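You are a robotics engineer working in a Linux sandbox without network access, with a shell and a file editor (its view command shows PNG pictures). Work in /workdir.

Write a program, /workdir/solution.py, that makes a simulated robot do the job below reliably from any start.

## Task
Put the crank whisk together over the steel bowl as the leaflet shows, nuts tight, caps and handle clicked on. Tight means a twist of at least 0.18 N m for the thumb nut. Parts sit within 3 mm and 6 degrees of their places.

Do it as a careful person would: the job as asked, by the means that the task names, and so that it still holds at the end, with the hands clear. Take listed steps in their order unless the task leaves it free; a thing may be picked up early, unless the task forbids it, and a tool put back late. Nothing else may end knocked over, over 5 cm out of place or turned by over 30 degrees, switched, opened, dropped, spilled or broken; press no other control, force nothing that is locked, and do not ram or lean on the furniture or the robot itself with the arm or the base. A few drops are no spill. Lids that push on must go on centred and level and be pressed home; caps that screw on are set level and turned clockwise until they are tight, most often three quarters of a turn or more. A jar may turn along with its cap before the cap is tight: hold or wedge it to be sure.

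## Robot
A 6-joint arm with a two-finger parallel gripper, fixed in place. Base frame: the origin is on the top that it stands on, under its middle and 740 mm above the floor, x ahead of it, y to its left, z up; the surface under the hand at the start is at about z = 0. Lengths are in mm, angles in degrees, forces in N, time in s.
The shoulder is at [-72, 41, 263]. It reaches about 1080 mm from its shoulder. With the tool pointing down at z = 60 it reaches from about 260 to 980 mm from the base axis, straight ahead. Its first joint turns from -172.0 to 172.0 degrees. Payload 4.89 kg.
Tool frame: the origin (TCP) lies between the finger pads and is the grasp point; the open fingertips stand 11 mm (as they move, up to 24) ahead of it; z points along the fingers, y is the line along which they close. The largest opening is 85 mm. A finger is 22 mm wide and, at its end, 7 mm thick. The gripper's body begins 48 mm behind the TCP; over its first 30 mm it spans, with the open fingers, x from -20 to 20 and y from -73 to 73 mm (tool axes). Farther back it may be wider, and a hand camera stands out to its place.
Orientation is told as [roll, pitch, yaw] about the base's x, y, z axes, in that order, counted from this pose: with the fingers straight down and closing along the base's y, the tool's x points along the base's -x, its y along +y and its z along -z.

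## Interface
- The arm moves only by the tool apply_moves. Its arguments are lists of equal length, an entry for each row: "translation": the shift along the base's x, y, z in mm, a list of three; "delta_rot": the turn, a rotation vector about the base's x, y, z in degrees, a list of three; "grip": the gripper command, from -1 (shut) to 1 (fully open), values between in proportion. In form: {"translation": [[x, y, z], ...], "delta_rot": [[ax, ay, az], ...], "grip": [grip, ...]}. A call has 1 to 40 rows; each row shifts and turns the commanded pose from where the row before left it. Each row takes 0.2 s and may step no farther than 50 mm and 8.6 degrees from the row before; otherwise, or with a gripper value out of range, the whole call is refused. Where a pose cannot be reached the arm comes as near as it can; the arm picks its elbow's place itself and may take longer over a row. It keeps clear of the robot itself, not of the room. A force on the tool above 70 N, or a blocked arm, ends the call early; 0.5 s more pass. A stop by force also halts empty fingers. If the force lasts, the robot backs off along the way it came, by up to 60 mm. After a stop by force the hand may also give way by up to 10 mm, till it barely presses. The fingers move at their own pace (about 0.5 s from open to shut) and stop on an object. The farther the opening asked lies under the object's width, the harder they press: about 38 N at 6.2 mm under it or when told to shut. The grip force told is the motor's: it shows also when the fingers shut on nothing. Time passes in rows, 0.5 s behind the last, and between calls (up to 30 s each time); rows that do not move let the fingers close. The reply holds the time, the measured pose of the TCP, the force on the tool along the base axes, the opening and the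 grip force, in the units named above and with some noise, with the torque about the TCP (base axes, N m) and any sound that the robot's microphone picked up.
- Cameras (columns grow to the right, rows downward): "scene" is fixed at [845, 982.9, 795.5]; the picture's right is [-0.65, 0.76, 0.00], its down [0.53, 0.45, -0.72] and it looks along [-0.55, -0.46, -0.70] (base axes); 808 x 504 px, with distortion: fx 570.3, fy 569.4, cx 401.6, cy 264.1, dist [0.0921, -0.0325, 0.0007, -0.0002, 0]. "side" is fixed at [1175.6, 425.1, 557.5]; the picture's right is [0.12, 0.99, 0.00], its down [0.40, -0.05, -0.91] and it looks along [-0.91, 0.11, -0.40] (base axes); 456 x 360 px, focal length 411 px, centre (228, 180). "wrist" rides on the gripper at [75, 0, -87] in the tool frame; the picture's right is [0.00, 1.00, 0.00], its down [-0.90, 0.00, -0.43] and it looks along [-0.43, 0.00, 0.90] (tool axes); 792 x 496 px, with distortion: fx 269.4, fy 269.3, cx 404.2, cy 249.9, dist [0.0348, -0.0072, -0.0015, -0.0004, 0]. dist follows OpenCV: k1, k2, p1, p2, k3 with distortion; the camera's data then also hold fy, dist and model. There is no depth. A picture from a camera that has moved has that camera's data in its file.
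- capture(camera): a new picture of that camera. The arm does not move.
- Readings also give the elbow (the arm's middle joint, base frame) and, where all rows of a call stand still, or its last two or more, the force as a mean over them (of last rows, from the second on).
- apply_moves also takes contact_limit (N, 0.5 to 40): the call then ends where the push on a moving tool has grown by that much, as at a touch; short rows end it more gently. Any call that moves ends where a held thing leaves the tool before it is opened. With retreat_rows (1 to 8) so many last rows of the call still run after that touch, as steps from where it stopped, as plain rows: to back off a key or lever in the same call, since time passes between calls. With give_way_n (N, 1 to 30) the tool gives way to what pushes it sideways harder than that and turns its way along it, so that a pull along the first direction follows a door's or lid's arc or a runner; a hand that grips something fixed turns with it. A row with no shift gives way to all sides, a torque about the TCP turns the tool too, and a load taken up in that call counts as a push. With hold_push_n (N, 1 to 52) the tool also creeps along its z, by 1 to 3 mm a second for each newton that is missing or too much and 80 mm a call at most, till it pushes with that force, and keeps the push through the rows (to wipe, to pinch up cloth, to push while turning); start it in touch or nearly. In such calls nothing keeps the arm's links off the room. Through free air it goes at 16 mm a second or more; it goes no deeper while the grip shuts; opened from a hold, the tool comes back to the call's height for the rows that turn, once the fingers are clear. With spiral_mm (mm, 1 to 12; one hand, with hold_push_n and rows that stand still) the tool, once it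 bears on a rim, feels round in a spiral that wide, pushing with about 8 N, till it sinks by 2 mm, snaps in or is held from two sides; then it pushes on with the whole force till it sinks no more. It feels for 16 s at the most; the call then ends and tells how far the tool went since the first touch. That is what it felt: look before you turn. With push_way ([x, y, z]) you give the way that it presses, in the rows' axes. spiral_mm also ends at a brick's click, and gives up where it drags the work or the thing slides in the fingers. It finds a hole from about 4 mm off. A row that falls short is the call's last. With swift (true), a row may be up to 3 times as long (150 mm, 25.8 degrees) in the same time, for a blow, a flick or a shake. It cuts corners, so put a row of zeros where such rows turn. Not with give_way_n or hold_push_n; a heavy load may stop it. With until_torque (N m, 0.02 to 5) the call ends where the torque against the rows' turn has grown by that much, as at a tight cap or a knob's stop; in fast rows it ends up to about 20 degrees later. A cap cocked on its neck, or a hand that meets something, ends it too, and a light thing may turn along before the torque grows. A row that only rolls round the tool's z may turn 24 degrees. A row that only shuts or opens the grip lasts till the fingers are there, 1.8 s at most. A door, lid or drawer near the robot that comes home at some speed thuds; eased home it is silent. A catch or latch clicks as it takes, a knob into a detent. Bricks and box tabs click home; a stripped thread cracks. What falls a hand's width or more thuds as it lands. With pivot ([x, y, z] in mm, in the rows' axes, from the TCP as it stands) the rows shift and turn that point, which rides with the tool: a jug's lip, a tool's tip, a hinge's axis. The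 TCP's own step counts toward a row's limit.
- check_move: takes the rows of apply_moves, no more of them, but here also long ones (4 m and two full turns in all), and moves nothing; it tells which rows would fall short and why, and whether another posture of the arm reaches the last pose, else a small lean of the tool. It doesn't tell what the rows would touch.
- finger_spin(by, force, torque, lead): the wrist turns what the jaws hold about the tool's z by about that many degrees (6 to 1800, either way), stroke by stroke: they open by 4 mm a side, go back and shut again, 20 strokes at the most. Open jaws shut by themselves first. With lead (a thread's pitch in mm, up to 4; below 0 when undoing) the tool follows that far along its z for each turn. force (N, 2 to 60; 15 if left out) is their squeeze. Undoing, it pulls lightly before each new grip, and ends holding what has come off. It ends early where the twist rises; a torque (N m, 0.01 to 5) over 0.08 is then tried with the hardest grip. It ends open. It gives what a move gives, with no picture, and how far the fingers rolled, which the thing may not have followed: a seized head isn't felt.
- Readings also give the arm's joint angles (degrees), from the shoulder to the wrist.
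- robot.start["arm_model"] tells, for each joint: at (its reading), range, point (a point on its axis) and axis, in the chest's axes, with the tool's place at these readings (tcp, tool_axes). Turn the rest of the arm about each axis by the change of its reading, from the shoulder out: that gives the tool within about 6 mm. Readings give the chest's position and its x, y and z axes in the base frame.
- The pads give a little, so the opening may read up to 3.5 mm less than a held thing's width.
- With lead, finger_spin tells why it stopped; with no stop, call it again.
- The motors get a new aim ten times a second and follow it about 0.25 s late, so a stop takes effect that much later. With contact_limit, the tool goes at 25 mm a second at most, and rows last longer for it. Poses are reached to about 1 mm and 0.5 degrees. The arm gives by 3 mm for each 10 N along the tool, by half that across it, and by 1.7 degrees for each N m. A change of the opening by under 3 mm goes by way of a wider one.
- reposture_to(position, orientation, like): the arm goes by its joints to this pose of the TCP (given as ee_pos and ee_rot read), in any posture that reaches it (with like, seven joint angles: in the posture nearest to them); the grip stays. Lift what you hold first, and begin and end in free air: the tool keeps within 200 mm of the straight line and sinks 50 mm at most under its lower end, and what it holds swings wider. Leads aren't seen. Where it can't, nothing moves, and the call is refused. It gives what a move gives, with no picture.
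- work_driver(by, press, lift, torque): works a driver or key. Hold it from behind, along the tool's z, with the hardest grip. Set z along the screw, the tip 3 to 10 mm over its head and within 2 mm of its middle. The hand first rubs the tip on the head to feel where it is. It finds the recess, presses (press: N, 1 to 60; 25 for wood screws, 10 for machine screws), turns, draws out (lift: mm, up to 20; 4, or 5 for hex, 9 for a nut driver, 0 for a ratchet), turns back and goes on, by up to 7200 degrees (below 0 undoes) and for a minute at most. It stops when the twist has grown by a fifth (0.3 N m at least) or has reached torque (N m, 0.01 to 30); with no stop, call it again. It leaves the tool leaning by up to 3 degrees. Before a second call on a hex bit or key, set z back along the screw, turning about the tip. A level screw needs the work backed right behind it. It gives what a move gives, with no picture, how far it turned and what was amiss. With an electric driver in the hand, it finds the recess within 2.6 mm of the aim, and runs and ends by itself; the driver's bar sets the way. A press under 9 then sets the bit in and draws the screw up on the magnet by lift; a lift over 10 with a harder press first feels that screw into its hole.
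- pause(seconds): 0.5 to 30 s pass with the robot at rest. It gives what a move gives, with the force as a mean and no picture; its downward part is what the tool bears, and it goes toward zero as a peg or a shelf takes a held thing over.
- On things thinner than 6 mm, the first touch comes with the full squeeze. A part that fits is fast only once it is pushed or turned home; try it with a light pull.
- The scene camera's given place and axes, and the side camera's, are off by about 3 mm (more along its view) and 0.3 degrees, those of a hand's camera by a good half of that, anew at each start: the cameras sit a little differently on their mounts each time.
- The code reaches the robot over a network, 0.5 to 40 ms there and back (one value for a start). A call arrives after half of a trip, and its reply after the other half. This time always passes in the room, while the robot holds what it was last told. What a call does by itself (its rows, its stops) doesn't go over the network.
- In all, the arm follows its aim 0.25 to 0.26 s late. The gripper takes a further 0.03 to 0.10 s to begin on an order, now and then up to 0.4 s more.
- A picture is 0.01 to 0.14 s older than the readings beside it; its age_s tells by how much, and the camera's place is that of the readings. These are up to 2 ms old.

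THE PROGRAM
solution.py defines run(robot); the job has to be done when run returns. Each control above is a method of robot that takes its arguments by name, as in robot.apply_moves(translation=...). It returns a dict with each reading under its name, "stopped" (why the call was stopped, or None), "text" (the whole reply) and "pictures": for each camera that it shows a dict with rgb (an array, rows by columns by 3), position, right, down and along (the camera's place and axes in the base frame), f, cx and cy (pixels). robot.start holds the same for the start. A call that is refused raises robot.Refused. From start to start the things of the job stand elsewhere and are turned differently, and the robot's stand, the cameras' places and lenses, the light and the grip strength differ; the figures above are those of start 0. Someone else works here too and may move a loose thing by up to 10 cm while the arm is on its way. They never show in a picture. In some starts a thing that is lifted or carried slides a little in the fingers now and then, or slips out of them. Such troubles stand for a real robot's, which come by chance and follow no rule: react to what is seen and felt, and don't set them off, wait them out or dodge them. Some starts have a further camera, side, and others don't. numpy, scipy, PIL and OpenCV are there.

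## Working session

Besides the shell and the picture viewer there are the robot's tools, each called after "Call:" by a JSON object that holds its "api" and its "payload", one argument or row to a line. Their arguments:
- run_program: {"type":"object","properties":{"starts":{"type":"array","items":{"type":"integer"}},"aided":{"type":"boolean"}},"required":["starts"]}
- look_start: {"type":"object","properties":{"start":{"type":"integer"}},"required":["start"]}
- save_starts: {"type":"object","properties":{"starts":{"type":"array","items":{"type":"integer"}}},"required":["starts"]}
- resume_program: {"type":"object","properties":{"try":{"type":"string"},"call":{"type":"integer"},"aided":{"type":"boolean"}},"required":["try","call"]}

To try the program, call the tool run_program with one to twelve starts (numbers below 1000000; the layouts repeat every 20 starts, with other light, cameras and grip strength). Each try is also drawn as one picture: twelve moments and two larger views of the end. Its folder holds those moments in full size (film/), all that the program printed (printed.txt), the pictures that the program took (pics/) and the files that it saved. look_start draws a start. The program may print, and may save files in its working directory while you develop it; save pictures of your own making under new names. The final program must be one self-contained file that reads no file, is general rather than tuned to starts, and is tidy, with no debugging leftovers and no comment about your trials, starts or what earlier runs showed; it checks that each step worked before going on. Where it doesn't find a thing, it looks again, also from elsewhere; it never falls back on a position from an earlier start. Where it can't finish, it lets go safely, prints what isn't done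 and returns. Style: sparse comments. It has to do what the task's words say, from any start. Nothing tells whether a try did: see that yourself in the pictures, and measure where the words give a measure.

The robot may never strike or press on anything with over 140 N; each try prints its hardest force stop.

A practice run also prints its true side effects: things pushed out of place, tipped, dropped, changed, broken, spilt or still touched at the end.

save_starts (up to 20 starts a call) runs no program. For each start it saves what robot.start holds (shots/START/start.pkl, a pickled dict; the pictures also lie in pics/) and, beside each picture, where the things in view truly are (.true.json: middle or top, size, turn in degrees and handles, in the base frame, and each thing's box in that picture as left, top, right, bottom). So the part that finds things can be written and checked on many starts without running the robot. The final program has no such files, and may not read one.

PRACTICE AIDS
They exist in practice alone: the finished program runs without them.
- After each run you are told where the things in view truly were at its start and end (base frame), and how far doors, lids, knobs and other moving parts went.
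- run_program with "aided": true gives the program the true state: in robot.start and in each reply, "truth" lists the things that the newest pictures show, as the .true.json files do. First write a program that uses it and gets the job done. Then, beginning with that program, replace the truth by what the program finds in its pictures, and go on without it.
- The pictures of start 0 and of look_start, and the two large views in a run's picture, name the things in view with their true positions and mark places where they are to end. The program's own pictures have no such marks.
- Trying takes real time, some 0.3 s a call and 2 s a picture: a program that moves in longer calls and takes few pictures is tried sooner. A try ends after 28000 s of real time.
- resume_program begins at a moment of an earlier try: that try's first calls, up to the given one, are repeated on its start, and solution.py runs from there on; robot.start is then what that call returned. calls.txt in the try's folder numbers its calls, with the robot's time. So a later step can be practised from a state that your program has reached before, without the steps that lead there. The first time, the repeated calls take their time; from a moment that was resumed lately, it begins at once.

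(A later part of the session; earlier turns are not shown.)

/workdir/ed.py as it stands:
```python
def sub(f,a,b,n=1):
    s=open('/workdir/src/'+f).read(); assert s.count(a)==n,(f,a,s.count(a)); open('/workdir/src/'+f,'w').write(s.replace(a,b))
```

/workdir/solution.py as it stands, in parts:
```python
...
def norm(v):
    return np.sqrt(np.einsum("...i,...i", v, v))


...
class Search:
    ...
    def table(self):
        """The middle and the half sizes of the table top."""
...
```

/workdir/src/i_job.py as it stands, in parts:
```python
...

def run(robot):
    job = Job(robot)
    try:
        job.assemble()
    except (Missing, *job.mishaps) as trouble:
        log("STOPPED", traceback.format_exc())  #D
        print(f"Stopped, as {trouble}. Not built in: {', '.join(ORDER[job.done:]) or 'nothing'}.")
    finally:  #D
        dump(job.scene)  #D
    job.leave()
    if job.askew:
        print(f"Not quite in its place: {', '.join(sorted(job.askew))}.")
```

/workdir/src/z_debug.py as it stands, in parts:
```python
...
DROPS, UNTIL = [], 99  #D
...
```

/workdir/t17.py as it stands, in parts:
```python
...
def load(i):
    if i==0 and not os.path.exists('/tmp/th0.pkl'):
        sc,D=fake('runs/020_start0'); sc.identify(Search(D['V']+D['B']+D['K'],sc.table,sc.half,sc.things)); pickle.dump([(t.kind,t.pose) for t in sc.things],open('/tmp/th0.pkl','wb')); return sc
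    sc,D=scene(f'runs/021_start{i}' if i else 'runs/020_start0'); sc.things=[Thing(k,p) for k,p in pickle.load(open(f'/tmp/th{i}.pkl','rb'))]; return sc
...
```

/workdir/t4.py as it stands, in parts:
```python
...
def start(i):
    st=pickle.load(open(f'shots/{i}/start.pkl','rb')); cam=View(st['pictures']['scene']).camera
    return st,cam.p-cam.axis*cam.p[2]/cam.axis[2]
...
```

```bash
cd /workdir; tail -25 src026/z_debug.py; grep -n "DROPS" src026/*.py src030/*.py | head; ls runs | tail -25; cat ok.py; cat tr.py; cat lg.sh; cat rv.py; df -h /workdir | tail -1
```

```text
#D
def state(scene):  #D
    hosts = [None if t.host is None else -1 if t.host is scene.arm else scene.things.index(t.host) for t in scene.things]  #D
    return dict(things=[(t.kind, t.pose.p, t.pose.R, h) for t, h in zip(scene.things, hosts)], tint=scene.tint, half=scene.half, table=None if scene.table is None else (scene.table.p, scene.table.R))  #D
#D
#D
def dump(scene):  #D
    import resource  #D
    log("END", scene.arm.reply["time_s"], time.process_time(), resource.getrusage(resource.RUSAGE_SELF).ru_maxrss // 1000, "MB")  #D
    pickle.dump(state(scene), open("end.pkl", "wb"))  #D
#D
#D
DROPS, UNTIL = [("spacer", 65, 50), ("nut", 70, 60), ("gear", 75, 60), ("cap", 70, 60), ("funnel", 70, 60), ("crank", 80, 50), ("handle", 60, 50), ("blue cap", 70, 60)], 99  #D
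#D
#D
def test_drop(job):  #D
    kind, tilt, height = DROPS.pop(0)  #D
    arm, scene, thing = job.arm, job.scene, job.arm.held  #D
    log("TEST DROP", kind, tilt, height)  #D
    spots = [spot.shifted(height * Z) for spot in free_spots(scene, thing, tilt, 90)]  #D
    if job.carry(spots, 0) is None: log("   no way to drop"); return  #D
    job.safe = None  #D
    arm.lost = arm.let_go(None)  #D
    arm.grip(arm.width + 25)  #D
    raise Trouble("test drop")  #D
src026/i_job.py:208:        if DROPS and DROPS[0][0] == thing.kind: test_drop(self)  #D
src026/z_debug.py:40:DROPS, UNTIL = [("spacer", 65, 50), ("nut", 70, 60), ("gear", 75, 60), ("cap", 70, 60), ("funnel", 70, 60), ("crank", 80, 50), ("handle", 60, 50), ("blue cap", 70, 60)], 99  #D
src026/z_debug.py:44:    kind, tilt, height = DROPS.pop(0)  #D
src030/i_job.py:208:        if DROPS and DROPS[0][0] == thing.kind: test_drop(self)  #D
src030/z_debug.py:40:DROPS, UNTIL = [], 99  #D
src030/z_debug.py:44:    kind, tilt, height = DROPS.pop(0)  #D
027_start19
027_start3
027_start4
028_start15
029_start15
030_start20
030_start24
030_start27
030_start30
030_start31
030_start32
030_start34
030_start35
030_start36
030_start39
031_start40
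031_start41
031_start42
031_start43
031_start44
031_start45
031_start46
031_start47
031_start48
031_start49
import sys,glob,re,collections
for d in sorted(glob.glob(f'/workdir/runs/{sys.argv[1]}_start*')):
    L=open(d+'/log.txt').read().splitlines(); R=open(d+'/replies.txt').read()
    cur=''; T=[]
    for l in L:
        if l.startswith('=='): cur=' '.join(l.split()[1:-3])
        if l.startswith('TROUBLE'): T.append(cur+':'+l[8:70].strip())
    snd=collections.Counter(re.findall(r'heard: ([^|\n]*)',R))
    print(d.split('_')[-1],dict(snd),'torque',R.count('rose to the torque'),'adj',sum('adjust' in l for l in L),L[-1],T)
import sys,re,glob
# tr.py START [n]: attempts that ended in trouble, and the one after
d=sorted(glob.glob(f'/workdir/runs/{sys.argv[1]}*' if '_' in sys.argv[1] else f'/workdir/runs/*_start{sys.argv[1]}'))[-1]
txt=open(d+'/log.txt').read()
blocks=re.split(r'\n(?===)',txt); show=set()
for i,b in enumerate(blocks):
    if 'TROUBLE' in b: show|={i,i+1}
for i in sorted(show):
    if i<len(blocks):
        L=[l.strip()[:120] for l in blocks[i].splitlines() if 'candidate' not in l and not l.startswith('   whisk')]
        s='|'.join(L); s=re.sub(r'(pic \d+\|)(?:pic \d+\|)*(pic \d+)',r'\1\2',s); s=re.sub(r'-0\.0\b','0',s); s=re.sub(r'\b0\.0\b','0',s); s=re.sub(r'\.00\b','',s)
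        s=re.sub(r'stopped in row \d+: ','',s).replace('it sank and bears again, or is held from two sides','SANK').replace('the force on the tool changed by as much as was asked','TOUCH')
        if 'TROUBLE' not in s and len(sys.argv)<3: s=s[:s.find('|held')] if '|held' in s else s
        print(s)
#!/bin/bash
# lg.sh START [from-regex] [lines]
d=$(ls -d runs/*_start$1 2>/dev/null | tail -1); [[ $1 == *_* ]] && d=runs/$1
grep -v "candidate\|   seen" $d/log.txt | sed 's/stopped in row [0-9]*: //; s/it sank and bears again, or is held from two sides/SANK/' | cut -c1-130 | awk -v r="${2:-.}" '$0~r{f=1} f' | head -${3:-60} | tr '\n' '|' | sed 's/| */|/g; s/|==/\n==/g; s/-0\.0\b/0/g; s/\b0\.0\b/0/g; s/\.00\b//g'; echo
from dev import *
import dev,json
dev.log=lambda *a:None
def pic(d,n,mount=None):
    p=pickle.load(open(f'{d}/p{n:03d}.pkl','rb')); v=View.__new__(View)
    v.rgb=cv2.imdecode(p['png'],1); v.focal,v.centre,v.dist,v.width=p['focal'],p['centre'],p['dist'],p['width']; v.tool=Pose(*p['tool']); v.mount=mount or Pose(*p['mount']); v.labels=None
    v.truth=p.get('truth'); v.time=p.get('time'); v.state=p['state']; v.things=[Thing(k,Pose(a,R)) for k,a,R,h in p['state']['things']]; v.hosts=[h for *_,h in p['state']['things']]
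    if p['state']['tint'] is not None: label_colours(v,p['state']['tint'])
    return v
def draw(v,kinds=None,scale=1.0,crop=None):
    im=cv2.resize(v.rgb[...,::-1].copy(),None,fx=scale,fy=scale,interpolation=cv2.INTER_CUBIC if scale>1 else cv2.INTER_AREA)
    for t in v.things:
        if len(t.shape.edges) and (kinds is None or t.kind in kinds):
            for q in Trace(v,t.shape,t.pose,[s for o in v.things if o is not t for s in o.cover],1,True).pixel: cv2.circle(im,tuple(np.rint(((q+.5)*scale-.5)*8).astype(int).tolist()),5,(255,0,255),-1,cv2.LINE_AA,3)
    if crop: im=im[int(crop[1]*scale):int(crop[3]*scale),int(crop[0]*scale):int(crop[2]*scale)]
    return im
def rundir(s): return sorted(glob.glob(f'/workdir/runs/{s}*' if '_' in s else f'/workdir/runs/*_start{s}'))[-1]
if __name__=='__main__':
    # rv.py start cols scale crop n n n
    d=rundir(sys.argv[1]); crop=None if sys.argv[4]=='-' else list(map(int,sys.argv[4].split(','))); ims=[]
    for n in sys.argv[5:]:
        im=draw(pic(d,int(n)),None,float(sys.argv[3]),crop).copy(); cv2.putText(im,n,(3,16),0,.6,(0,255,0),2); ims.append(im)
    sheet(ims,int(sys.argv[2]))
/dev/vda        252G  9.7G   72G  12% /
```

```bash
cd /workdir; ls shots | head -30 | tr '\n' ' '; python3 - <<'E'
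import pickle
D={s:pickle.load(open(f'shots/{s}/start.pkl','rb'))['ee_pos'] for s in range(20)}
print(D)
E
```

```text
0 1 10 11 12 13 14 15 16 17 18 19 2 3 4 5 6 7 8 9 {0: [110.3, 617.8, 269.7], 1: [439.5, -93.5, 325.7], 2: [412.9, -213.8, 302.1], 3: [433.8, 96.5, 275.1], 4: [395.3, -207.4, 363.4], 5: [430.0, -427.1, 293.2], 6: [153.6, -533.1, 348.7], 7: [616.7, -132.0, 267.7], 8: [542.3, 319.2, 344.0], 9: [595.0, -164.9, 271.1], 10: [395.7, -335.4, 278.8], 11: [374.2, -365.0, 356.2], 12: [431.5, -97.4, 313.1], 13: [73.5, 459.1, 336.3], 14: [312.1, 414.5, 314.3], 15: [3.9, -557.3, 329.6], 16: [182.4, 553.2, 366.8], 17: [486.0, -17.0, 369.0], 18: [532.7, -173.9, 313.8], 19: [283.6, 404.3, 272.8]}
```

```bash
cd /workdir; cat > mkdrops.py <<'E'
# mkdrops.py: writes the per-start test table into z_debug (empty table = normal)
import pickle,re,sys
def write(table):
    X={s:pickle.load(open(f'/workdir/shots/{s}/start.pkl','rb'))['ee_pos'] for s in table}
    T={(X[s][0],X[s][1]):v for s,v in table.items()}
    t=open('/workdir/src/z_debug.py').read()
    t=re.sub(r'TESTS = .*  #D',f'TESTS = {T!r}  #D',t)
    open('/workdir/src/z_debug.py','w').write(t)
if __name__=='__main__': write({})
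E
python3 - <<'E'
from ed import sub
sub('z_debug.py','DROPS, UNTIL = [], 99  #D\n','''DROPS, UNTIL = [], 99  #D
TESTS = {}  #D
#D
#D
def pick_test(robot):  #D
    global DROPS, UNTIL  #D
    for key, (drops, until) in TESTS.items():  #D
        if norm(np.array(robot.start["ee_pos"][:2]) - key) < 2: DROPS, UNTIL = list(drops), until  #D
''')
sub('i_job.py','def run(robot):\n','def run(robot):\n    pick_test(robot)  #D\n')
import mkdrops
mkdrops.write({
 1:([("bowl",0,15,(25,0),0)],4),
 2:([("ring",0,20,(30,20),0),("bowl",0,20,(10,8),0)],4),
 3:([("bridge",0,30,(20,25),25)],7),
 5:([("ring",0,20,(-10,45),0),("bowl",10,40)],4),
 6:([("bridge",15,50),("bridge",0,30,(0,12),0)],7),
 7:([("ring",0,15,(8,5),0),("bowl",0,30,(0,45),0)],4),
 4:([("cap",70,60),("handle",60,50),("blue cap",70,60)],99),
 9:([("cap",80,30),("cap",50,60),("handle",80,20),("blue cap",80,20)],99),
})
E
python3 build.py; grep -n "TESTS =" solution.py | cut -c1-200
```

```text
2270 lines
2251:TESTS = {(439.5, -93.5): ([('bowl', 0, 15, (25, 0), 0)], 4), (412.9, -213.8): ([('ring', 0, 20, (30, 20), 0), ('bowl', 0, 20, (10, 8), 0)], 4), (433.8, 96.5): ([('bridge', 0, 30, (20, 25), 25)], 
```

Call:
{"api": "run_program", "payload": {
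  "starts": [1,2,3,5,6,7,4,9],
  "aided": true
}}

```text
start 1: the program ran to its end; ended at 453 s after 280 calls; force stops 0; side effects: none; picture: runs/032_start1/film.png
truly, at the start (base frame, mm): whisk stand middle [381.0, 290.0, 79.0], turned 4.0 degrees; bowl ring middle [129.0, 258.0, 6.0], turned -16.0 degrees; footed steel bowl middle [-3.0, 488.0, 52.0], turned -82.0 degrees; gear bridge middle [406.0, 442.0, 37.0], turned 0.0 degrees; spacer middle [650.0, 277.0, 20.0], turned 160.0 degrees; wire whisk middle [801.0, 324.0, 22.0], turned -142.0 degrees; small gear middle [839.0, 535.0, 9.0], turned -117.0 degrees; spacer middle [657.0, 331.0, 20.0], turned -90.0 degrees; wire whisk middle [798.0, 219.0, 22.0], turned -115.0 degrees; small gear middle [588.0, 288.0, 9.0], turned 159.0 degrees; crank gear middle [767.0, 193.0, 32.0], turned 47.0 degrees; sugar funnel middle [785.0, 455.0, 116.0], turned 0.0 degrees; thumb nut middle [715.0, 542.0, 8.0], turned 179.0 degrees; spindle cap middle [592.0, 197.0, 7.0], turned -68.0 degrees; thumb nut middle [610.0, 376.0, 8.0], turned -114.0 degrees; spindle cap middle [874.0, 329.0, 7.0], turned 29.0 degrees
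truly, at the end (base frame, mm): whisk stand middle [381.0, 290.0, 79.0], turned 4.0 degrees; bowl ring middle [381.0, 291.0, 24.0], turned -7.0 degrees; footed steel bowl middle [382.0, 290.0, 70.0], turned -155.0 degrees; gear bridge middle [406.0, 442.0, 37.0], turned 0.0 degrees; spacer middle [254.0, 282.0, 113.0], turned -178.0 degrees; wire whisk middle [801.0, 324.0, 22.0], turned -142.0 degrees; small gear middle [839.0, 535.0, 9.0], turned -117.0 degrees; spacer middle [509.0, 298.0, 113.0], turned -167.0 degrees; wire whisk middle [798.0, 219.0, 22.0], turned -115.0 degrees; small gear middle [588.0, 288.0, 9.0], turned 159.0 degrees; crank gear middle [767.0, 193.0, 32.0], turned 47.0 degrees; sugar funnel middle [785.0, 455.0, 116.0], turned 0.0 degrees; thumb nut middle [715.0, 542.0, 8.0], turned 179.0 degrees; spindle cap middle [592.0, 197.0, 7.0], turned -68.0 degrees; thumb nut middle [610.0, 376.0, 8.0], turned -114.0 degrees; spindle cap middle [874.0, 329.0, 7.0], turned 29.0 degrees
Stopped, as the test ends here. Not built in: bridge, nut, nut, whisk, whisk, gear, gear, cap, cap, funnel, crank, handle, blue cap.

start 2: the program ran to its end; ended at 684 s after 378 calls; force stops 0; side effects: none; picture: runs/032_start2/film.png
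truly, at the start (base frame, mm): whisk stand middle [383.0, -97.0, 79.0], turned 58.0 degrees; bowl ring middle [213.0, 101.0, 6.0], turned -71.0 degrees; footed steel bowl middle [381.0, 300.0, 52.0], turned 44.0 degrees; gear bridge middle [592.0, 49.0, 37.0], turned -43.0 degrees; spacer middle [648.0, -159.0, 20.0], turned -173.0 degrees; wire whisk middle [597.0, -169.0, 22.0], turned 148.0 degrees; small gear middle [944.0, -116.0, 9.0], turned 112.0 degrees; spacer middle [667.0, -432.0, 20.0], turned -135.0 degrees; wire whisk middle [850.0, -284.0, 26.0], turned 9.0 degrees; small gear middle [750.0, -463.0, 9.0], turned 92.0 degrees; crank gear middle [656.0, -264.0, 32.0], turned -14.0 degrees; sugar funnel middle [865.0, -236.0, 116.0], turned -40.0 degrees; thumb nut middle [675.0, -516.0, 8.0], turned -35.0 degrees; spindle cap middle [701.0, -399.0, 7.0], turned 125.0 degrees; thumb nut middle [921.0, -403.0, 8.0], turned -130.0 degrees; spindle cap middle [415.0, -418.0, 7.0], turned -74.0 degrees
truly, at the end (base frame, mm): whisk stand middle [383.0, -97.0, 79.0], turned 58.0 degrees; bowl ring middle [383.0, -98.0, 24.0], turned -100.0 degrees; footed steel bowl middle [382.0, -97.0, 70.0], turned -76.0 degrees; gear bridge middle [592.0, 49.0, 37.0], turned -43.0 degrees; spacer middle [451.0, 11.0, 113.0], turned -130.0 degrees; wire whisk middle [597.0, -169.0, 22.0], turned 148.0 degrees; small gear middle [944.0, -116.0, 9.0], turned 112.0 degrees; spacer middle [316.0, -205.0, 113.0], turned 97.0 degrees; wire whisk middle [850.0, -284.0, 26.0], turned 9.0 degrees; small gear middle [750.0, -463.0, 9.0], turned 92.0 degrees; crank gear middle [656.0, -264.0, 32.0], turned -14.0 degrees; sugar funnel middle [865.0, -236.0, 116.0], turned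 -40.0 degrees; thumb nut middle [675.0, -516.0, 8.0], turned -35.0 degrees; spindle cap middle [701.0, -399.0, 7.0], turned 125.0 degrees; thumb nut middle [921.0, -403.0, 8.0], turned -130.0 degrees; spindle cap middle [415.0, -418.0, 7.0], turned -74.0 degrees
Stopped, as the test ends here. Not built in: bridge, nut, nut, whisk, whisk, gear, gear, cap, cap, funnel, crank, handle, blue cap.

start 3: the program ran to its end; ended at 1104 s after 512 calls; force stops 0; side effects: none; picture: runs/032_start3/film.png
truly, at the start (base frame, mm): whisk stand middle [470.0, -81.0, 79.0], turned -45.0 degrees; bowl ring middle [286.0, 112.0, 6.0], turned -33.0 degrees; footed steel bowl middle [344.0, 379.0, 52.0], turned -55.0 degrees; gear bridge middle [571.0, 82.0, 37.0], turned -46.0 degrees; spacer middle [649.0, -178.0, 20.0], turned -143.0 degrees; wire whisk middle [875.0, -319.0, 22.0], turned -57.0 degrees; small gear middle [710.0, -234.0, 9.0], turned -52.0 degrees; spacer middle [628.0, -324.0, 20.0], turned -20.0 degrees; wire whisk middle [786.0, -429.0, 22.0], turned 149.0 degrees; small gear middle [620.0, -230.0, 9.0], turned -170.0 degrees; crank gear middle [407.0, -435.0, 32.0], turned 178.0 degrees; sugar funnel middle [831.0, -244.0, 116.0], turned -51.0 degrees; thumb nut middle [337.0, -224.0, 8.0], turned 2.0 degrees; spindle cap middle [570.0, -38.0, 7.0], turned 130.0 degrees; thumb nut middle [664.0, -410.0, 8.0], turned -14.0 degrees; spindle cap middle [492.0, -258.0, 7.0], turned 13.0 degrees
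truly, at the end (base frame, mm): whisk stand middle [470.0, -81.0, 79.0], turned -45.0 degrees; bowl ring middle [468.0, -82.0, 24.0], turned -46.0 degrees; footed steel bowl middle [467.0, -82.0, 70.0], turned -144.0 degrees; gear bridge middle [545.0, -23.0, 43.0], turned -67.0 degrees; spacer middle [379.0, 9.0, 113.0], turned 146.0 degrees; wire whisk middle [875.0, -319.0, 22.0], turned -57.0 degrees; small gear middle [710.0, -234.0, 9.0], turned -52.0 degrees; spacer middle [561.0, -172.0, 113.0], turned -11.0 degrees; wire whisk middle [786.0, -429.0, 22.0], turned 149.0 degrees; small gear middle [620.0, -230.0, 9.0], turned -170.0 degrees; crank gear middle [407.0, -435.0, 32.0], turned 178.0 degrees; sugar funnel middle [831.0, -244.0, 116.0], turned -51.0 degrees; thumb nut middle [337.0, -224.0, 8.0], turned 2.0 degrees; spindle cap middle [570.0, -38.0, 7.0], turned 130.0 degrees; thumb nut middle [664.0, -410.0, 8.0], turned -14.0 degrees; spindle cap middle [492.0, -258.0, 7.0], turned 13.0 degrees
Stopped, as the bridge could not be built in: no way to take it. Not built in: bridge, nut, nut, whisk, whisk, gear, gear, cap, cap, funnel, crank, handle, blue cap.

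start 5: the program ran to its end; ended at 520 s after 298 calls; force stops 0; side effects: none; picture: runs/032_start5/film.png
truly, at the start (base frame, mm): whisk stand middle [415.0, -191.0, 79.0], turned 75.0 degrees; bowl ring middle [208.0, -35.0, 6.0], turned -51.0 degrees; footed steel bowl middle [361.0, 319.0, 52.0], turned 106.0 degrees; gear bridge middle [597.0, -19.0, 37.0], turned -44.0 degrees; spacer middle [925.0, -413.0, 20.0], turned 157.0 degrees; wire whisk middle [562.0, -386.0, 22.0], turned -54.0 degrees; small gear middle [708.0, -456.0, 9.0], turned 169.0 degrees; spacer middle [584.0, -337.0, 20.0], turned -71.0 degrees; wire whisk middle [778.0, -452.0, 22.0], turned 176.0 degrees; small gear middle [658.0, -505.0, 9.0], turned 66.0 degrees; crank gear middle [678.0, -318.0, 32.0], turned -46.0 degrees; sugar funnel middle [858.0, -309.0, 116.0], turned -59.0 degrees; thumb nut middle [607.0, -247.0, 8.0], turned -167.0 degrees; spindle cap middle [561.0, -411.0, 7.0], turned -50.0 degrees; thumb nut middle [884.0, -460.0, 8.0], turned -112.0 degrees; spindle cap middle [816.0, -538.0, 7.0], turned -154.0 degrees
truly, at the end (base frame, mm): whisk stand middle [415.0, -191.0, 79.0], turned 75.0 degrees; bowl ring middle [415.0, -192.0, 24.0], turned -19.0 degrees; footed steel bowl middle [415.0, -190.0, 70.0], turned -91.0 degrees; gear bridge middle [597.0, -19.0, 37.0], turned -44.0 degrees; spacer middle [449.0, -68.0, 113.0], turned -143.0 degrees; wire whisk middle [562.0, -386.0, 22.0], turned -54.0 degrees; small gear middle [708.0, -456.0, 9.0], turned 169.0 degrees; spacer middle [381.0, -315.0, 113.0], turned -100.0 degrees; wire whisk middle [778.0, -452.0, 22.0], turned 176.0 degrees; small gear middle [658.0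, -505.0, 9.0], turned 66.0 degrees; crank gear middle [678.0, -318.0, 32.0], turned -46.0 degrees; sugar funnel middle [858.0, -309.0, 116.0], turned -59.0 degrees; thumb nut middle [607.0, -247.0, 8.0], turned -167.0 degrees; spindle cap middle [561.0, -411.0, 7.0], turned -50.0 degrees; thumb nut middle [884.0, -460.0, 8.0], turned -112.0 degrees; spindle cap middle [816.0, -538.0, 7.0], turned -154.0 degrees
Stopped, as the test ends here. Not built in: bridge, nut, nut, whisk, whisk, gear, gear, cap, cap, funnel, crank, handle, blue cap.

start 6: the program ran to its end; ended at 998 s after 392 calls; force stops 0; side effects: none; picture: runs/032_start6/film.png
truly, at the start (base frame, mm): whisk stand middle [462.0, -146.0, 79.0], turned -39.0 degrees; bowl ring middle [205.0, -40.0, 6.0], turned -55.0 degrees; footed steel bowl middle [358.0, 185.0, 52.0], turned -47.0 degrees; gear bridge middle [570.0, 0.0, 37.0], turned -42.0 degrees; spacer middle [441.0, -447.0, 20.0], turned -13.0 degrees; wire whisk middle [623.0, -479.0, 22.0], turned -45.0 degrees; small gear middle [687.0, -333.0, 9.0], turned -29.0 degrees; spacer middle [869.0, -487.0, 20.0], turned -32.0 degrees; wire whisk middle [780.0, -172.0, 64.0], turned -43.0 degrees; small gear middle [759.0, -359.0, 9.0], turned -2.0 degrees; crank gear middle [646.0, -278.0, 32.0], turned -122.0 degrees; sugar funnel middle [874.0, -286.0, 116.0], turned -30.0 degrees; thumb nut middle [767.0, -609.0, 8.0], turned -154.0 degrees; spindle cap middle [511.0, -365.0, 7.0], turned -96.0 degrees; thumb nut middle [476.0, -406.0, 8.0], turned 123.0 degrees; spindle cap middle [768.0, -440.0, 7.0], turned -113.0 degrees
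truly, at the end (base frame, mm): whisk stand middle [462.0, -146.0, 79.0], turned -39.0 degrees; bowl ring middle [462.0, -146.0, 24.0], turned -71.0 degrees; footed steel bowl middle [462.0, -146.0, 70.0], turned -93.0 degrees; gear bridge middle [480.0, -125.0, 169.0], turned -39.0 degrees; spacer middle [561.0, -227.0, 113.0], turned 73.0 degrees; wire whisk middle [623.0, -479.0, 22.0], turned -45.0 degrees; small gear middle [687.0, -333.0, 9.0], turned -29.0 degrees; spacer middle [364.0, -66.0, 113.0], turned 94.0 degrees; wire whisk middle [780.0, -172.0, 64.0], turned -43.0 degrees; small gear middle [759.0, -359.0, 9.0], turned -2.0 degrees; crank gear middle [646.0, -278.0, 32.0], turned -122.0 degrees; sugar funnel middle [874.0, -286.0, 116.0], turned -30.0 degrees; thumb nut middle [363.0, -65.0, 153.0], turned -24.0 degrees; spindle cap middle [511.0, -365.0, 7.0], turned -96.0 degrees; thumb nut middle [561.0, -227.0, 153.0], turned -170.0 degrees; spindle cap middle [768.0, -440.0, 7.0], turned -113.0 degrees
Stopped, as the test ends here. Not built in: whisk, whisk, gear, gear, cap, cap, funnel, crank, handle, blue cap.

start 7: the program ran to its end; ended at 577 s after 350 calls; force stops 0; side effects: none; picture: runs/032_start7/film.png
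truly, at the start (base frame, mm): whisk stand middle [475.0, -142.0, 79.0], turned -45.0 degrees; bowl ring middle [221.0, -21.0, 6.0], turned -70.0 degrees; footed steel bowl middle [334.0, 196.0, 52.0], turned -44.0 degrees; gear bridge middle [579.0, -11.0, 37.0], turned -51.0 degrees; spacer middle [830.0, -159.0, 20.0], turned 58.0 degrees; wire whisk middle [982.0, -312.0, 22.0], turned 41.0 degrees; small gear middle [556.0, -602.0, 9.0], turned -154.0 degrees; spacer middle [782.0, -504.0, 20.0], turned 29.0 degrees; wire whisk middle [906.0, -243.0, 25.0], turned 160.0 degrees; small gear middle [554.0, -397.0, 9.0], turned 113.0 degrees; crank gear middle [705.0, -274.0, 32.0], turned -45.0 degrees; sugar funnel middle [859.0, -302.0, 116.0], turned -46.0 degrees; thumb nut middle [698.0, -435.0, 8.0], turned -171.0 degrees; spindle cap middle [672.0, -626.0, 7.0], turned 71.0 degrees; thumb nut middle [472.0, -306.0, 8.0], turned 31.0 degrees; spindle cap middle [799.0, -364.0, 7.0], turned 179.0 degrees
truly, at the end (base frame, mm): whisk stand middle [475.0, -142.0, 79.0], turned -45.0 degrees; bowl ring middle [474.0, -143.0, 24.0], turned -96.0 degrees; footed steel bowl middle [475.0, -143.0, 70.0], turned -104.0 degrees; gear bridge middle [579.0, -11.0, 37.0], turned -51.0 degrees; spacer middle [384.0, -53.0, 113.0], turned 159.0 degrees; wire whisk middle [982.0, -312.0, 22.0], turned 41.0 degrees; small gear middle [556.0, -602.0, 9.0], turned -154.0 degrees; spacer middle [566.0, -232.0, 113.0], turned 35.0 degrees; wire whisk middle [906.0, -243.0, 25.0], turned 160.0 degrees; small gear middle [554.0, -397.0, 9.0], turned 113.0 degrees; crank gear middle [705.0, -274.0, 32.0], turned -45.0 degrees; sugar funnel middle [859.0, -302.0, 116.0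], turned -46.0 degrees; thumb nut middle [698.0, -435.0, 8.0], turned -171.0 degrees; spindle cap middle [672.0, -626.0, 7.0], turned 71.0 degrees; thumb nut middle [472.0, -306.0, 8.0], turned 31.0 degrees; spindle cap middle [799.0, -364.0, 7.0], turned 179.0 degrees
Stopped, as the test ends here. Not built in: bridge, nut, nut, whisk, whisk, gear, gear, cap, cap, funnel, crank, handle, blue cap.

start 4: the program ran to its end; ended at 1305 s after 580 calls; force stops 0; side effects: cw tip0 on the floor; picture: runs/032_start4/film.png
truly, at the start (base frame, mm): whisk stand middle [470.0, -59.0, 79.0], turned -49.0 degrees; bowl ring middle [279.0, 97.0, 6.0], turned -43.0 degrees; footed steel bowl middle [336.0, 368.0, 52.0], turned -116.0 degrees; gear bridge middle [576.0, 72.0, 37.0], turned -51.0 degrees; spacer middle [861.0, -372.0, 20.0], turned -75.0 degrees; wire whisk middle [903.0, -66.0, 22.0], turned -51.0 degrees; small gear middle [543.0, -512.0, 9.0], turned 74.0 degrees; spacer middle [961.0, -314.0, 20.0], turned 38.0 degrees; wire whisk middle [438.0, -349.0, 22.0], turned 31.0 degrees; small gear middle [775.0, -44.0, 9.0], turned -45.0 degrees; crank gear middle [643.0, -367.0, 32.0], turned 39.0 degrees; sugar funnel middle [868.0, -244.0, 116.0], turned -45.0 degrees; thumb nut middle [622.0, -236.0, 8.0], turned 106.0 degrees; spindle cap middle [424.0, -339.0, 7.0], turned 136.0 degrees; thumb nut middle [415.0, -260.0, 8.0], turned 164.0 degrees; spindle cap middle [393.0, -202.0, 7.0], turned 115.0 degrees
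truly, at the end (base frame, mm): whisk stand middle [469.0, -59.0, 79.0], turned -48.0 degrees; bowl ring middle [470.0, -57.0, 24.0], turned -26.0 degrees; footed steel bowl middle [470.0, -58.0, 70.0], turned 170.0 degrees; gear bridge middle [490.0, -41.0, 169.0], turned -49.0 degrees; spacer middle [554.0, -154.0, 113.0], turned -49.0 degrees; wire whisk middle [498.0, -90.0, 111.0], turned 13.0 degrees; small gear middle [443.0, -27.0, 158.0], turned 90.0 degrees; wire whisk middle [443.0, -27.0, 111.0], turned 161.0 degrees; small gear middle [498.0, -90.0, 158.0], turned -110.0 degrees; crank gear middle [643.0, -367.0, 32.0], turned 39.0 degrees; sugar funnel middle [868.0, -244.0, 116.0], turned -45.0 degrees; thumb nut middle [554.0, -154.0, 153.0], turned 64.0 degrees; thumb nut middle [384.0, 37.0, 153.0], turned -161.0 degrees; spindle cap middle [443.0, -27.0, 175.0], turned 21.0 degrees; axle cap middle [730.0, -320.0, 8.0], turned 136.0 degrees; crank handle middle [886.0, -151.0, 19.0], turned 80.0 degrees
Stopped, as the cap is not to be found. Not built in: cap, funnel, crank, handle, blue cap.

start 9: the program ran to its end; ended at 2025 s after 1045 calls; force stops 0; side effects: none; picture: runs/032_start9/film.png
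truly, at the start (base frame, mm): whisk stand middle [348.0, 44.0, 79.0], turned 89.0 degrees; bowl ring middle [190.0, 93.0, 6.0], turned 15.0 degrees; footed steel bowl middle [111.0, 316.0, 52.0], turned -173.0 degrees; gear bridge middle [427.0, 278.0, 37.0], turned -2.0 degrees; spacer middle [935.0, -20.0, 20.0], turned 0.0 degrees; wire whisk middle [835.0, 393.0, 23.0], turned -84.0 degrees; small gear middle [682.0, 191.0, 9.0], turned 53.0 degrees; spacer middle [598.0, 164.0, 20.0], turned 132.0 degrees; wire whisk middle [741.0, 89.0, 22.0], turned 4.0 degrees; small gear middle [785.0, 443.0, 9.0], turned 76.0 degrees; crank gear middle [499.0, 114.0, 32.0], turned -145.0 degrees; sugar funnel middle [832.0, 302.0, 116.0], turned 2.0 degrees; thumb nut middle [900.0, 111.0, 8.0], turned 166.0 degrees; spindle cap middle [709.0, 74.0, 7.0], turned -171.0 degrees; thumb nut middle [805.0, -102.0, 8.0], turned -151.0 degrees; spindle cap middle [651.0, -19.0, 7.0], turned -98.0 degrees
truly, at the end (base frame, mm): whisk stand middle [346.0, 44.0, 79.0], turned 89.0 degrees; bowl ring middle [345.0, 44.0, 24.0], turned 54.0 degrees; footed steel bowl middle [343.0, 44.0, 70.0], turned 92.0 degrees; gear bridge middle [374.0, 42.0, 170.0], turned -91.0 degrees; spacer middle [343.0, -84.0, 113.0], turned -50.0 degrees; wire whisk middle [346.0, 1.0, 111.0], turned -103.0 degrees; small gear middle [346.0, 1.0, 158.0], turned -157.0 degrees; spacer middle [349.0, 172.0, 113.0], turned -180.0 degrees; wire whisk middle [348.0, 85.0, 111.0], turned -161.0 degrees; small gear middle [348.0, 85.0, 158.0], turned -55.0 degrees; crank gear middle [345.0, 28.0, 181.0], turned -93.0 degrees; sugar funnel middle [411.0, 42.0, 149.0], turned -19.0 degrees; thumb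 nut middle [343.0, -84.0, 153.0], turned 98.0 degrees; spindle cap middle [348.0, 85.0, 175.0], turned 127.0 degrees; thumb nut middle [349.0, 172.0, 153.0], turned -148.0 degrees; spindle cap middle [346.0, 1.0, 175.0], turned 136.0 degrees
```

```bash
cd /workdir; python3 ok.py 032 | cut -c1-700; for s in 032_start3; do python3 tr.py $s | cut -c1-900; done
```

```text
start1 {} torque 0 adj 3 END 451.20 114.21 299 MB ['bowl:test drop', 'spacer:the grasp missed']
start2 {} torque 0 adj 2 END 682.00 238.45 301 MB ['ring:test drop', 'ring:it did not stay in its place', 'ring:it did not stay in its place', 'bowl:test drop']
start3 {} torque 0 adj 3 END 1072.10 567.21 304 MB ['ring:the ring slipped out of the fingers', 'bridge:test drop', 'bridge:no way to take it', 'bridge:it is not where it was', 'bridge:it is not where it was', 'bridge:it is not where it was', 'bridge:no way to take it', 'bridge:no way to take it', 'bridge:no way to take it', 'bridge:no way to take it', 'bridge:no way to take it', 'bridge:no way to take it', 'bridge:no way to take it']
start4 {'thud': 1, 'snap': 1} torque 2 adj 4 END 1292.30 218.28 305 MB ['cap:test drop']
start5 {} torque 0 adj 3 END 518.10 154.10 295 MB ['ring:test drop', 'bowl:the grasp missed', 'bowl:test drop']
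start6 {} torque 2 adj 3    way None ['bridge:test drop', 'bridge:test drop', 'bridge:it is not where it was']
start7 {} torque 0 adj 3 END 574.80 181.71 302 MB ['ring:test drop', 'bowl:test drop', 'bowl:it is not where it was', 'bowl:the bowl slipped out of the fingers']
start9 {'snap': 4, 'thud': 1} torque 2 adj 7 END 2021.80 314.37 325 MB ['ring:the ring sits askew', 'bowl:the bowl sits askew', 'bowl:it does not go in', 'bowl:it does not go in', 'bowl:the bowl sits askew', 'cap:test drop', 'crank:it is not where it was']
== ring 0 121.40 57.41|plan ring 0 0 12 30 4.83 ([0 0 40.0])|way 2.95|pic 23|confirm [285.7 111.6 0] [-0.1 -0.2 0] 0.54|width 11.60 12|pic 24|held [0.5 0 0] 0.55|! call 28 the held thing left the tool|TROUBLE the ring slipped out of the fingers
== ring 1 158.40 68.58|pic 25|pic 27|gone ()|pic 28|pic 30|examine ring [330.9 102.3 0] 0 0.67|askew 0.72 [0 0.3 0.9] 0.82|plan ring 0.72 0 12 30 4.53 ([0 0 40.0])|pic 31|confirm [330.8 102.8 0.9] [-0.2 0.2 0] 0.76|width 12.10 12|pic 32
== bridge 0 408 117.41|plan bridge 0 0 8 26 6.75 ([0 0 40.0])|pic 56|confirm [551.1 62.5 0] [0 0 0] 0.98|width 7.90 8|pic 57|held [0.2 0 0] 0.75|TEST DROP bridge 0 30|pic 58|in hand 0.12 0.88|TROUBLE test drop
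== bridge 1 428.10 118.91|pic 59|pic 61|gone ((gear 0.50) (cap 0.62))|pic 62|pic 64|examine bridge [640.2 -177.0 65.7] 26 0.12|askew 25.52 [-0.2 0.3 -0.3] 0.13|pic 65|pic 67|gone ()|pic 68|pic 70|examine bridge [634.0 -103.3 51.6] 13 0.11|askew 12.84 [0.2 -0.2 0] 0.12|TROUBLE no way to take it
== bridge 2 510.40 205.06|plan bridge 0 0 41.50 62 5.78 ([40.0 -69.3 4.0] [40.0 -69.3 70.0])|pic 71|confirm [625.3 -104.8 18.0] [0 0 0] 0.06|pic 72|pic 74|gone ()|pic 75|pic 77|examine bridge [637.6 -162.4 44.3] 13 0.12|askew 12.11 [-0.2 0.3 -0.3] 0.11|TROUBLE it is not where it was
== bridge 3 569.50 245.70|plan bridge 0 0 8 26 7.56 ([0 0 40.0])|pic 78|confirm [638.8 -169.3 18.0] [0 0 0] 0.07|pic 79|pic 81|gone ()|pic 82|pic 84|examine bridge [633.7 -127.1 38.8] 8 0.11|askew 7.90 [0.4 -0.1 0.8] 0.10|TROUBLE it is not where it was
== bridge 4 625.50 281.15|plan bridge 0 0 41.50 62 5.26 ([25.0 0 4.0] [25.0 0 70.0])|pic 85|confirm [628.3 -119.8 18.0] [0 0 0] 0.05|pic 86|pic 88|gone ()|pic 89|pic 91|examine bridge [573.5 -16.1 6.8] 8 0.18|askew 11.37 [-0.7 0.2 0.2] 0.24|TROUBLE it is not where it was
== bridge 5 690.90 319.15|pic 92|pic 94|gone ((gear 0.63) (gear 0.65))|pic 95|pic 97|examine bridge [574.0 -13.6 0] 0 0.19|askew 0.60 [0.2 0.3 1.1] 0.20|TROUBLE no way to take it
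== bridge 6 745.40 355.88|pic 98|pic 100|gone ((gear 0.57) (gear 0.62))|TROUBLE no way to take it
== bridge 7 785.30 360.63|pic 101|pic 104|gone ((crank 0.60))|pic 105|pic 115|examine bridge [1068.1 -432.8 8.6] 4 0.16|askew 5.36 [-0.4 -1.1 -1.0] 0.16|pic 116|pic 118|gone ()|pic 119|pic 120|examine bridge [1016.2 -506.2 55.2] 26 0.13|askew 25.67 [1.1 -1.8 -1.7] 0.14|TROUBLE no way to take it
== bridge 8 912.10 442.55|pic 121|pic 123|gone ()|pic 124|pic 126|examine bridge [1004.2 -517.2 55.2] 26 0.13|askew 26.38 [-1.2 1.0 1.4] 0.14|TROUBLE no way to take it
== bridge 9 947.50 473.93|pic 127|pic 129|gone ()|pic 130|pic 132|examine bridge [1028.1 -491.4 0] 0 0.10|askew 1.49 [1.4 -3.2 -3.0] 0.10|TROUBLE no way to take it
== bridge 10 990.80 505.61|pic 133|pic 135|gone ()|pic 136|pic 137|examine bridge [1100.4 -427.9 65.6] 26 0.15|askew 25.98 [2.3 -1.4 -0.6] 0.16|TROUBLE no way to take it
== bridge 11 1035.30 529.48|pic 138|pic 140|gone ()|pic 141|pic 143|examine bridge [1000.1 -530.8 65.6] 26 0.12|askew 26.01 [-0.3 0 -0.5] 0.13|TROUBLE no way to take it|STOPPED Traceback (most recent call last):|File "solution.py", line 2202, in run|job.assemble()|~~~~~~~~~~~~^^|File "solution.py", line 1764, in assemble|bridge = self.install("bridge", stand, top)|File "solution.py", line 1800, in install|raise Trouble(f"the {kind} could not be built in: {reason}")|<run_path>.Trouble: the bridge could not be built in: no way to take it||END 1072.10 567.21 304 MB
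```

View /workdir/runs/032_start3/film.png

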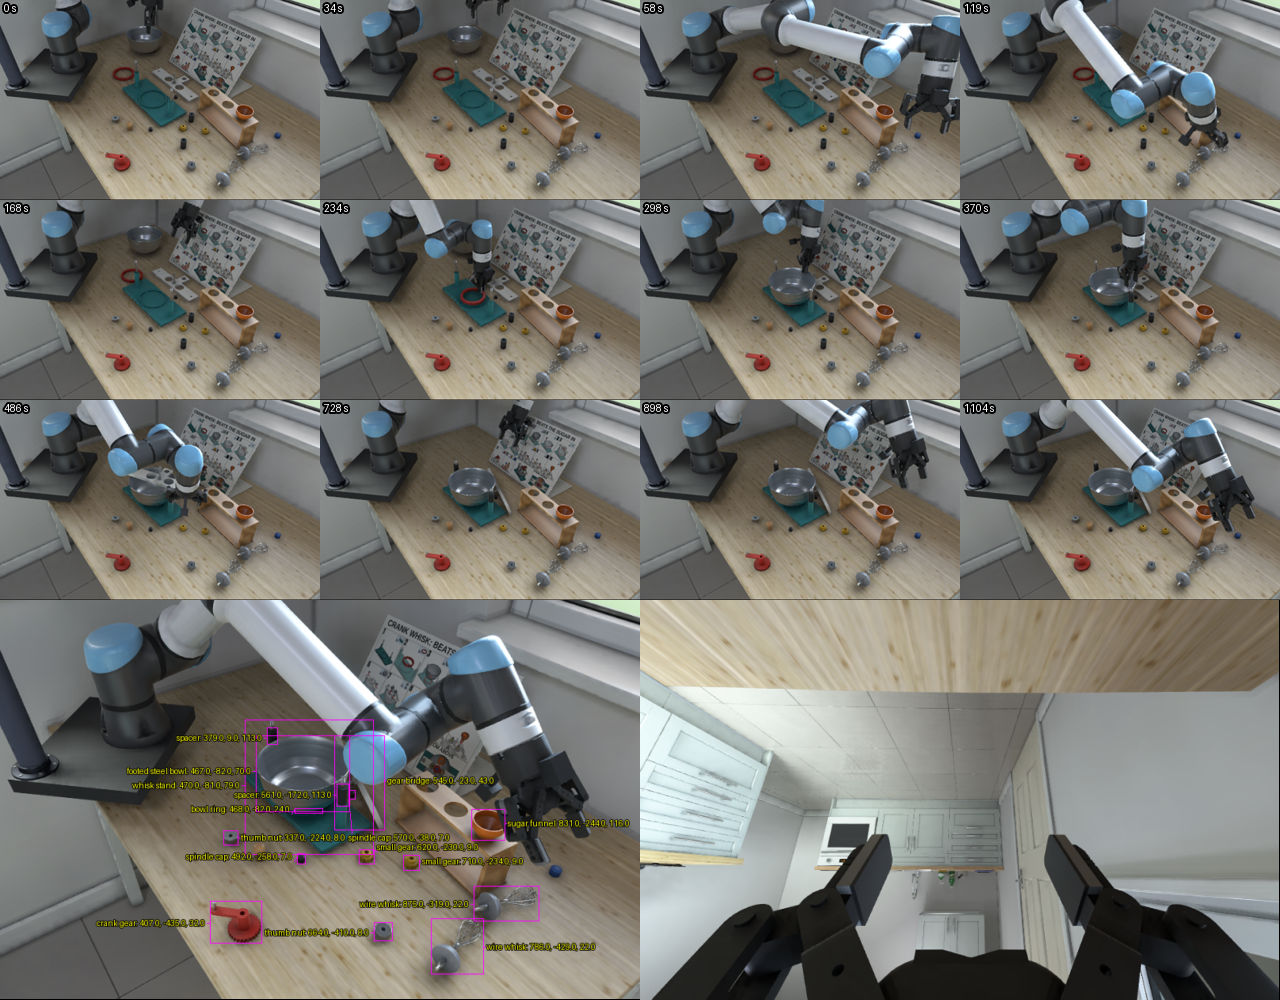

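```bash
cd /workdir; ./lg.sh 032_start9 "^== ring" 260 | cut -c1-1800
```

```text
== ring 0 143.20 52.65|plan ring 0 30 12 30 8.15 ([0 0 40.0])|pic 23|confirm [189.6 93.0 0] [0.1 -0.1 0] 0.72|width 9.40 12|pic 24|held [0.1 0 0] 0.68|way -27.85|pic 25|in hand 0.84 0.81|at [0.2 0.3 3.9] [-0.7 0.2 2.6]|at [0.5 0.1 2.4] [-1.1 2.0 2.4]|pic 26|share 1|pic 27|pic 28|pic 29|measure ring [0.5 0.2 4.0] [0 0 -67.1] 0.38 3|pic 30|pic 31|pic 32|examine ring [351.2 39.9 21.9] 4 0.83|askew 3.96 [0 -0.1 -0.1] 0.84|TROUBLE the ring sits askew 
== ring 1 207.80 82.53|plan ring 4 0 12 30 6.13 ([0 0 40.0])|pic 33|confirm [350.7 39.6 21.9] [-0.5 -0.3 0] 0.76|width 11.80 12|pic 34|held [1.2 0 0] 0.48|pic 35|in hand 1.50 0.36|at [0 -0.1 5.3] [-1.3 1.4 5.3]|at [0.1 -0.1 5.3] [-0.7 0.4 5.4]|pic 36|share 1|pic 37|pic 38|pic 39|measure ring [0.5 0.6 4.0] [0 0 2.9] 0.51 3|adjust ring [-0.7 0.4 22.0] 92.95
== bowl 0 275.90 96.34|plan bowl 0 12 2 38 1.34 ([0 0 40.0])|pic 40|confirm [112.8 315.0 0] [-0.1 1.4 0] 0.88|width 3.30 2|pic 41|hangs 0.27 0.28 0.77|held [0.5 0 0] 0.36|pic 42|in hand -3.13 0.50|at [0.5 0.2 10.1] [2.1 2.7 2.0]|at [0.9 1.0 8.5] [3.7 3.1 1.9]|! call 84 SANK|felt [-0.3 -0.8 4.1] [-0.9 0.8 -0.3]|at [0.1 -0.6 3.4] [0.2 0.7 1.3]|pic 43|share 1|pic 44|pic 45|pic 46|measure bowl [-1.0 2.1 0] [0 0 -47.1] 0.45 3|adjust bowl [-2.0 -1.1 18.0] 92.95|pic 47|pic 48|pic 49|measure bowl [0.1 1.0 0] [0 0 0] 0.38 3|pic 50|pic 51|pic 52|examine bowl [352.3 36.9 21.1] 4 0.72|askew 3.45 [-0.8 0.6 0] 0.74|TROUBLE the bowl sits askew 
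== bowl 1 369.40 117.54|plan bowl 4 12 2 38 1.37 ([0 0 40.0])|pic 53|confirm [352.4 34.5 21.1] [0.1 -2.4 0] 0.79|width 3.20 2|pic 54|hangs 3.54 3.74 0.67|held [-4.1 0 0.3] 0.35|pic 55|in hand 0.60 0.43|at [-0.6 -1.0 8.8] [-0.8 -1.4 0.3]|at [-0.5 -0.9 7.6] [-0.7 -0.9 2.1]|! call 119 SANK|felt [-3.2 7.5 -0.7] [-1.9 0.3 0]|at [-2.7 7.7 -1.3] [0.4 0.7 1.9]|pic 56|in hand 3.84 0.36|at [0.5 0.5 9.0] [0 2.3 2.4]|at [0.5 -0.1 8.9] [-0.5 1.7 1.4]|! call 128 SANK|felt [-5.6 4.3 6.2] [-1.5 0.1 0.4]|at [-5.3 4.3 4.9] [-1.7 1.1 1.0]|! call 130 SANK|felt [-9.5 7.9 0.3] [-0.1 0.4 1.5]|at [-9.5 8.0 0.1] [0.8 0.6 2.6]|pic 57|in hand -0.96 0.28|pic 58|in hand 4.99 0.35|pic 59|confirm [653.7 -163.7 0] [7.9 -3.0 0] 0.43|TROUBLE it does not go in 
== bowl 2 478.40 120.88|pic 60|pic 61|pic 62|measure stand [-2.8 3.4 0] [0 0 1.8] 0.72 3|plan bowl 0 12 2 38 1.17 ([0 0 40.0])|pic 63|confirm [657.1 -164.6 0] [3.4 -0.9 0] 0.63|width 3.10 2|pic 64|hangs 0.16 0.22 0.66|held [-0.3 0 0] 0.43|pic 65|in hand 1.62 0.53|at [-0.3 0.1 10.0] [3.0 1.0 1.6]|at [-0.8 0.2 9.2] [2.6 2.1 3.2]|! call 156 SANK|felt [1.4 -5.4 6.1] [-0.4 -0.2 -0.9]|at [2.5 -5.5 4.5] [1.5 1.0 0]|pic 66|in hand -3.11 0.26|at [0.7 0.5 10.4] [2.6 0.9 3.2]|at [0.2 0.5 10.2] [0.9 -0.1 2.3]|! call 168 SANK|felt [6.2 -4.8 4.1] [0.1 0.5 0]|at [6.4 -4.4 3.6] [0.2 2.0 1.8]|pic 67|in hand -2.23 0.27|pic 68|in hand 2.45 0.43|pic 69|confirm [639.5 -157.9 0] [-6.4 2.8 0] 0.44|TROUBLE it does not go in 
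== bowl 3 572.50 129.62|pic 70|pic 71|pic 72|measure stand [0.1 0.1 0] [0 0 0] 0.69 3|plan bowl 0 12 2 38 1.17 ([0 0 40.0])|pic 73|confirm [637.1 -160.1 0] [-2.5 -2.2 0] 0.86|width 2.70 2|pic 74|hangs 0.36 0.28 0.64|held [-3.3 0 0] 0.40|pic 75|in hand 3.44 0.42|at [0.8 -1.0 9.2] [0.4 1.4 1.5]|at [0.6 -1.6 8.8] [1.5 0.6 2.6]|! call 197 SANK|felt [-5.2 6.9 -0.5] [0.9 -0.7 0.4]|at [-5.3 7.1 -0.5] [1.4 1.1 1.4]|pic 76|in hand 1.98 0.27|at [0.2 -0.5 8.0] [-0.4 1.5 1.1]|at [0.1 -1.0 7.9] [0.4 1.1 2.5]|! call 211 SANK|felt [-4.4 -0.7 7.4] [-0.3 0.9 -0.3]|pic 77|in hand -1.36 0.24|pic 78|share 1|pic 79|pic 80|short: would fall short: row 13 (row 13: the arm would meet the robot's body; short by 1.0 mm and 3.0 degrees; no clear posture|pic 81|measure bowl [5.5 -4.1 0] [0 0 -48.9] 0.25 3|pic 82|pic 83|pic 84|examine bowl [348.8 36.5 24.1] 8 0.51|askew 9.69 [1.0 -0.8 2.1] 0.67|TROUBLE the bowl sits askew 
== bowl 4 680.50 158.50|plan bowl 9.69 12 2 38 1.39 ([0 0 40.0])|pic 85|confirm [351.7 36.6 26.2] [1.9 0.9 0] 0.66|width 2.80 2|pic 86|hangs 9.70 9.45 0.55|held [0.6 0 -0.1] 0.31|pic 87|in hand 0.85 0.48|at [0 -0.5 6.5] [1.2 2.5 0.1]|at [0.3 -0.7 4.7] [2.7 3.2 1.6]|felt [0.1 2.2 0.9] [1.5 -0.1 2.6]|at [0.5 2.3 0.7] [0.2 -0.3 3.7]|pic 88|share 1|pic 89|pic 90|short: would fall short: row 13 (row 13: the arm would meet the robot's body; short by 1.0 mm and 7.0 degrees; no clear posture|pic 91|measure bowl [-0.9 2.0 0] [0 0 -48.9] 0.76 3|adjust bowl [-2.0 -0.9 18.0] 91.11|pic 92|pic 93|pic 94|measure bowl [0.5 -0.3 0] [0 0 0] 0.67 3|adjust bowl [0.2 0.5 18.0] 91.11
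== spacer 0 787.70 163.32|plan spacer 0 0 22 40 2.46 ([0 0 40.0])|pic 95|confirm [598.6 163.6 0] [0 0.1 0] 0.96|width 21.50 22|pic 96|held [0.1 0 0] 0.72|pic 97|in hand -0.02 0.85|at [0.5 0.3 2.2] [0.1 0 0]|at [0.3 0.5 0.1] [-1.1 0.2 8.6]|at [0.3 0.5 0.1] [-2.2 -0.9 8.7]|pic 98|share 1
== spacer 0 825.70 167.16|plan spacer 0 0 22 40 2.52 ([0 0 40.0])|pic 99|confirm [935.3 -20.5 0] [-0.2 -0.1 0] 0.98|width 21.90 22|pic 100|held [-0.4 0 0] 0.87|pic 101|in hand -0.06 0.92|at [-0.4 0 0.3] [0.5 0.6 -0.5]|at [-0.5 -0.1 -0.1] [-1.3 1.0 6.5]|pic 102|share 1
== bridge 0 870.10 170.44|plan bridge 0 0 41.50 62 1.71 ([0 0 40.0])|pic 103|confirm [426.2 250.5 0] [-0.1 0 0] 0.98|width 40.90 41.50|pic 104|held [-0.6 0 0] 0.65|pic 105|in hand 0.14 0.61|at [0.5 -0.1 0] [-3.7 1.4 8.6]|at [0.6 -0.1 0] [-2.3 -0.2 8.2]|pic 106|share 1
== nut 0 904.70 173.06|plan nut 0 0 28 46 2.29 ([0 0 40.0])|pic 107|confirm [805.7 -102.0 0] [0.1 -0.7 0] 0.68|width 30 28|pic 108|held [-0.3 0 0] 0.71|pic 109|in hand -0.14 0.74|at [0.2 0.3 7.7] [-2.5 0.4 5.6]|at [0.2 0.3 7.7] [-2.0 -1.0 5.6]|spun 3.90 45.40|spun 6.30 45|! call 335 the twist at the wrist rose to the torque asked for|
```

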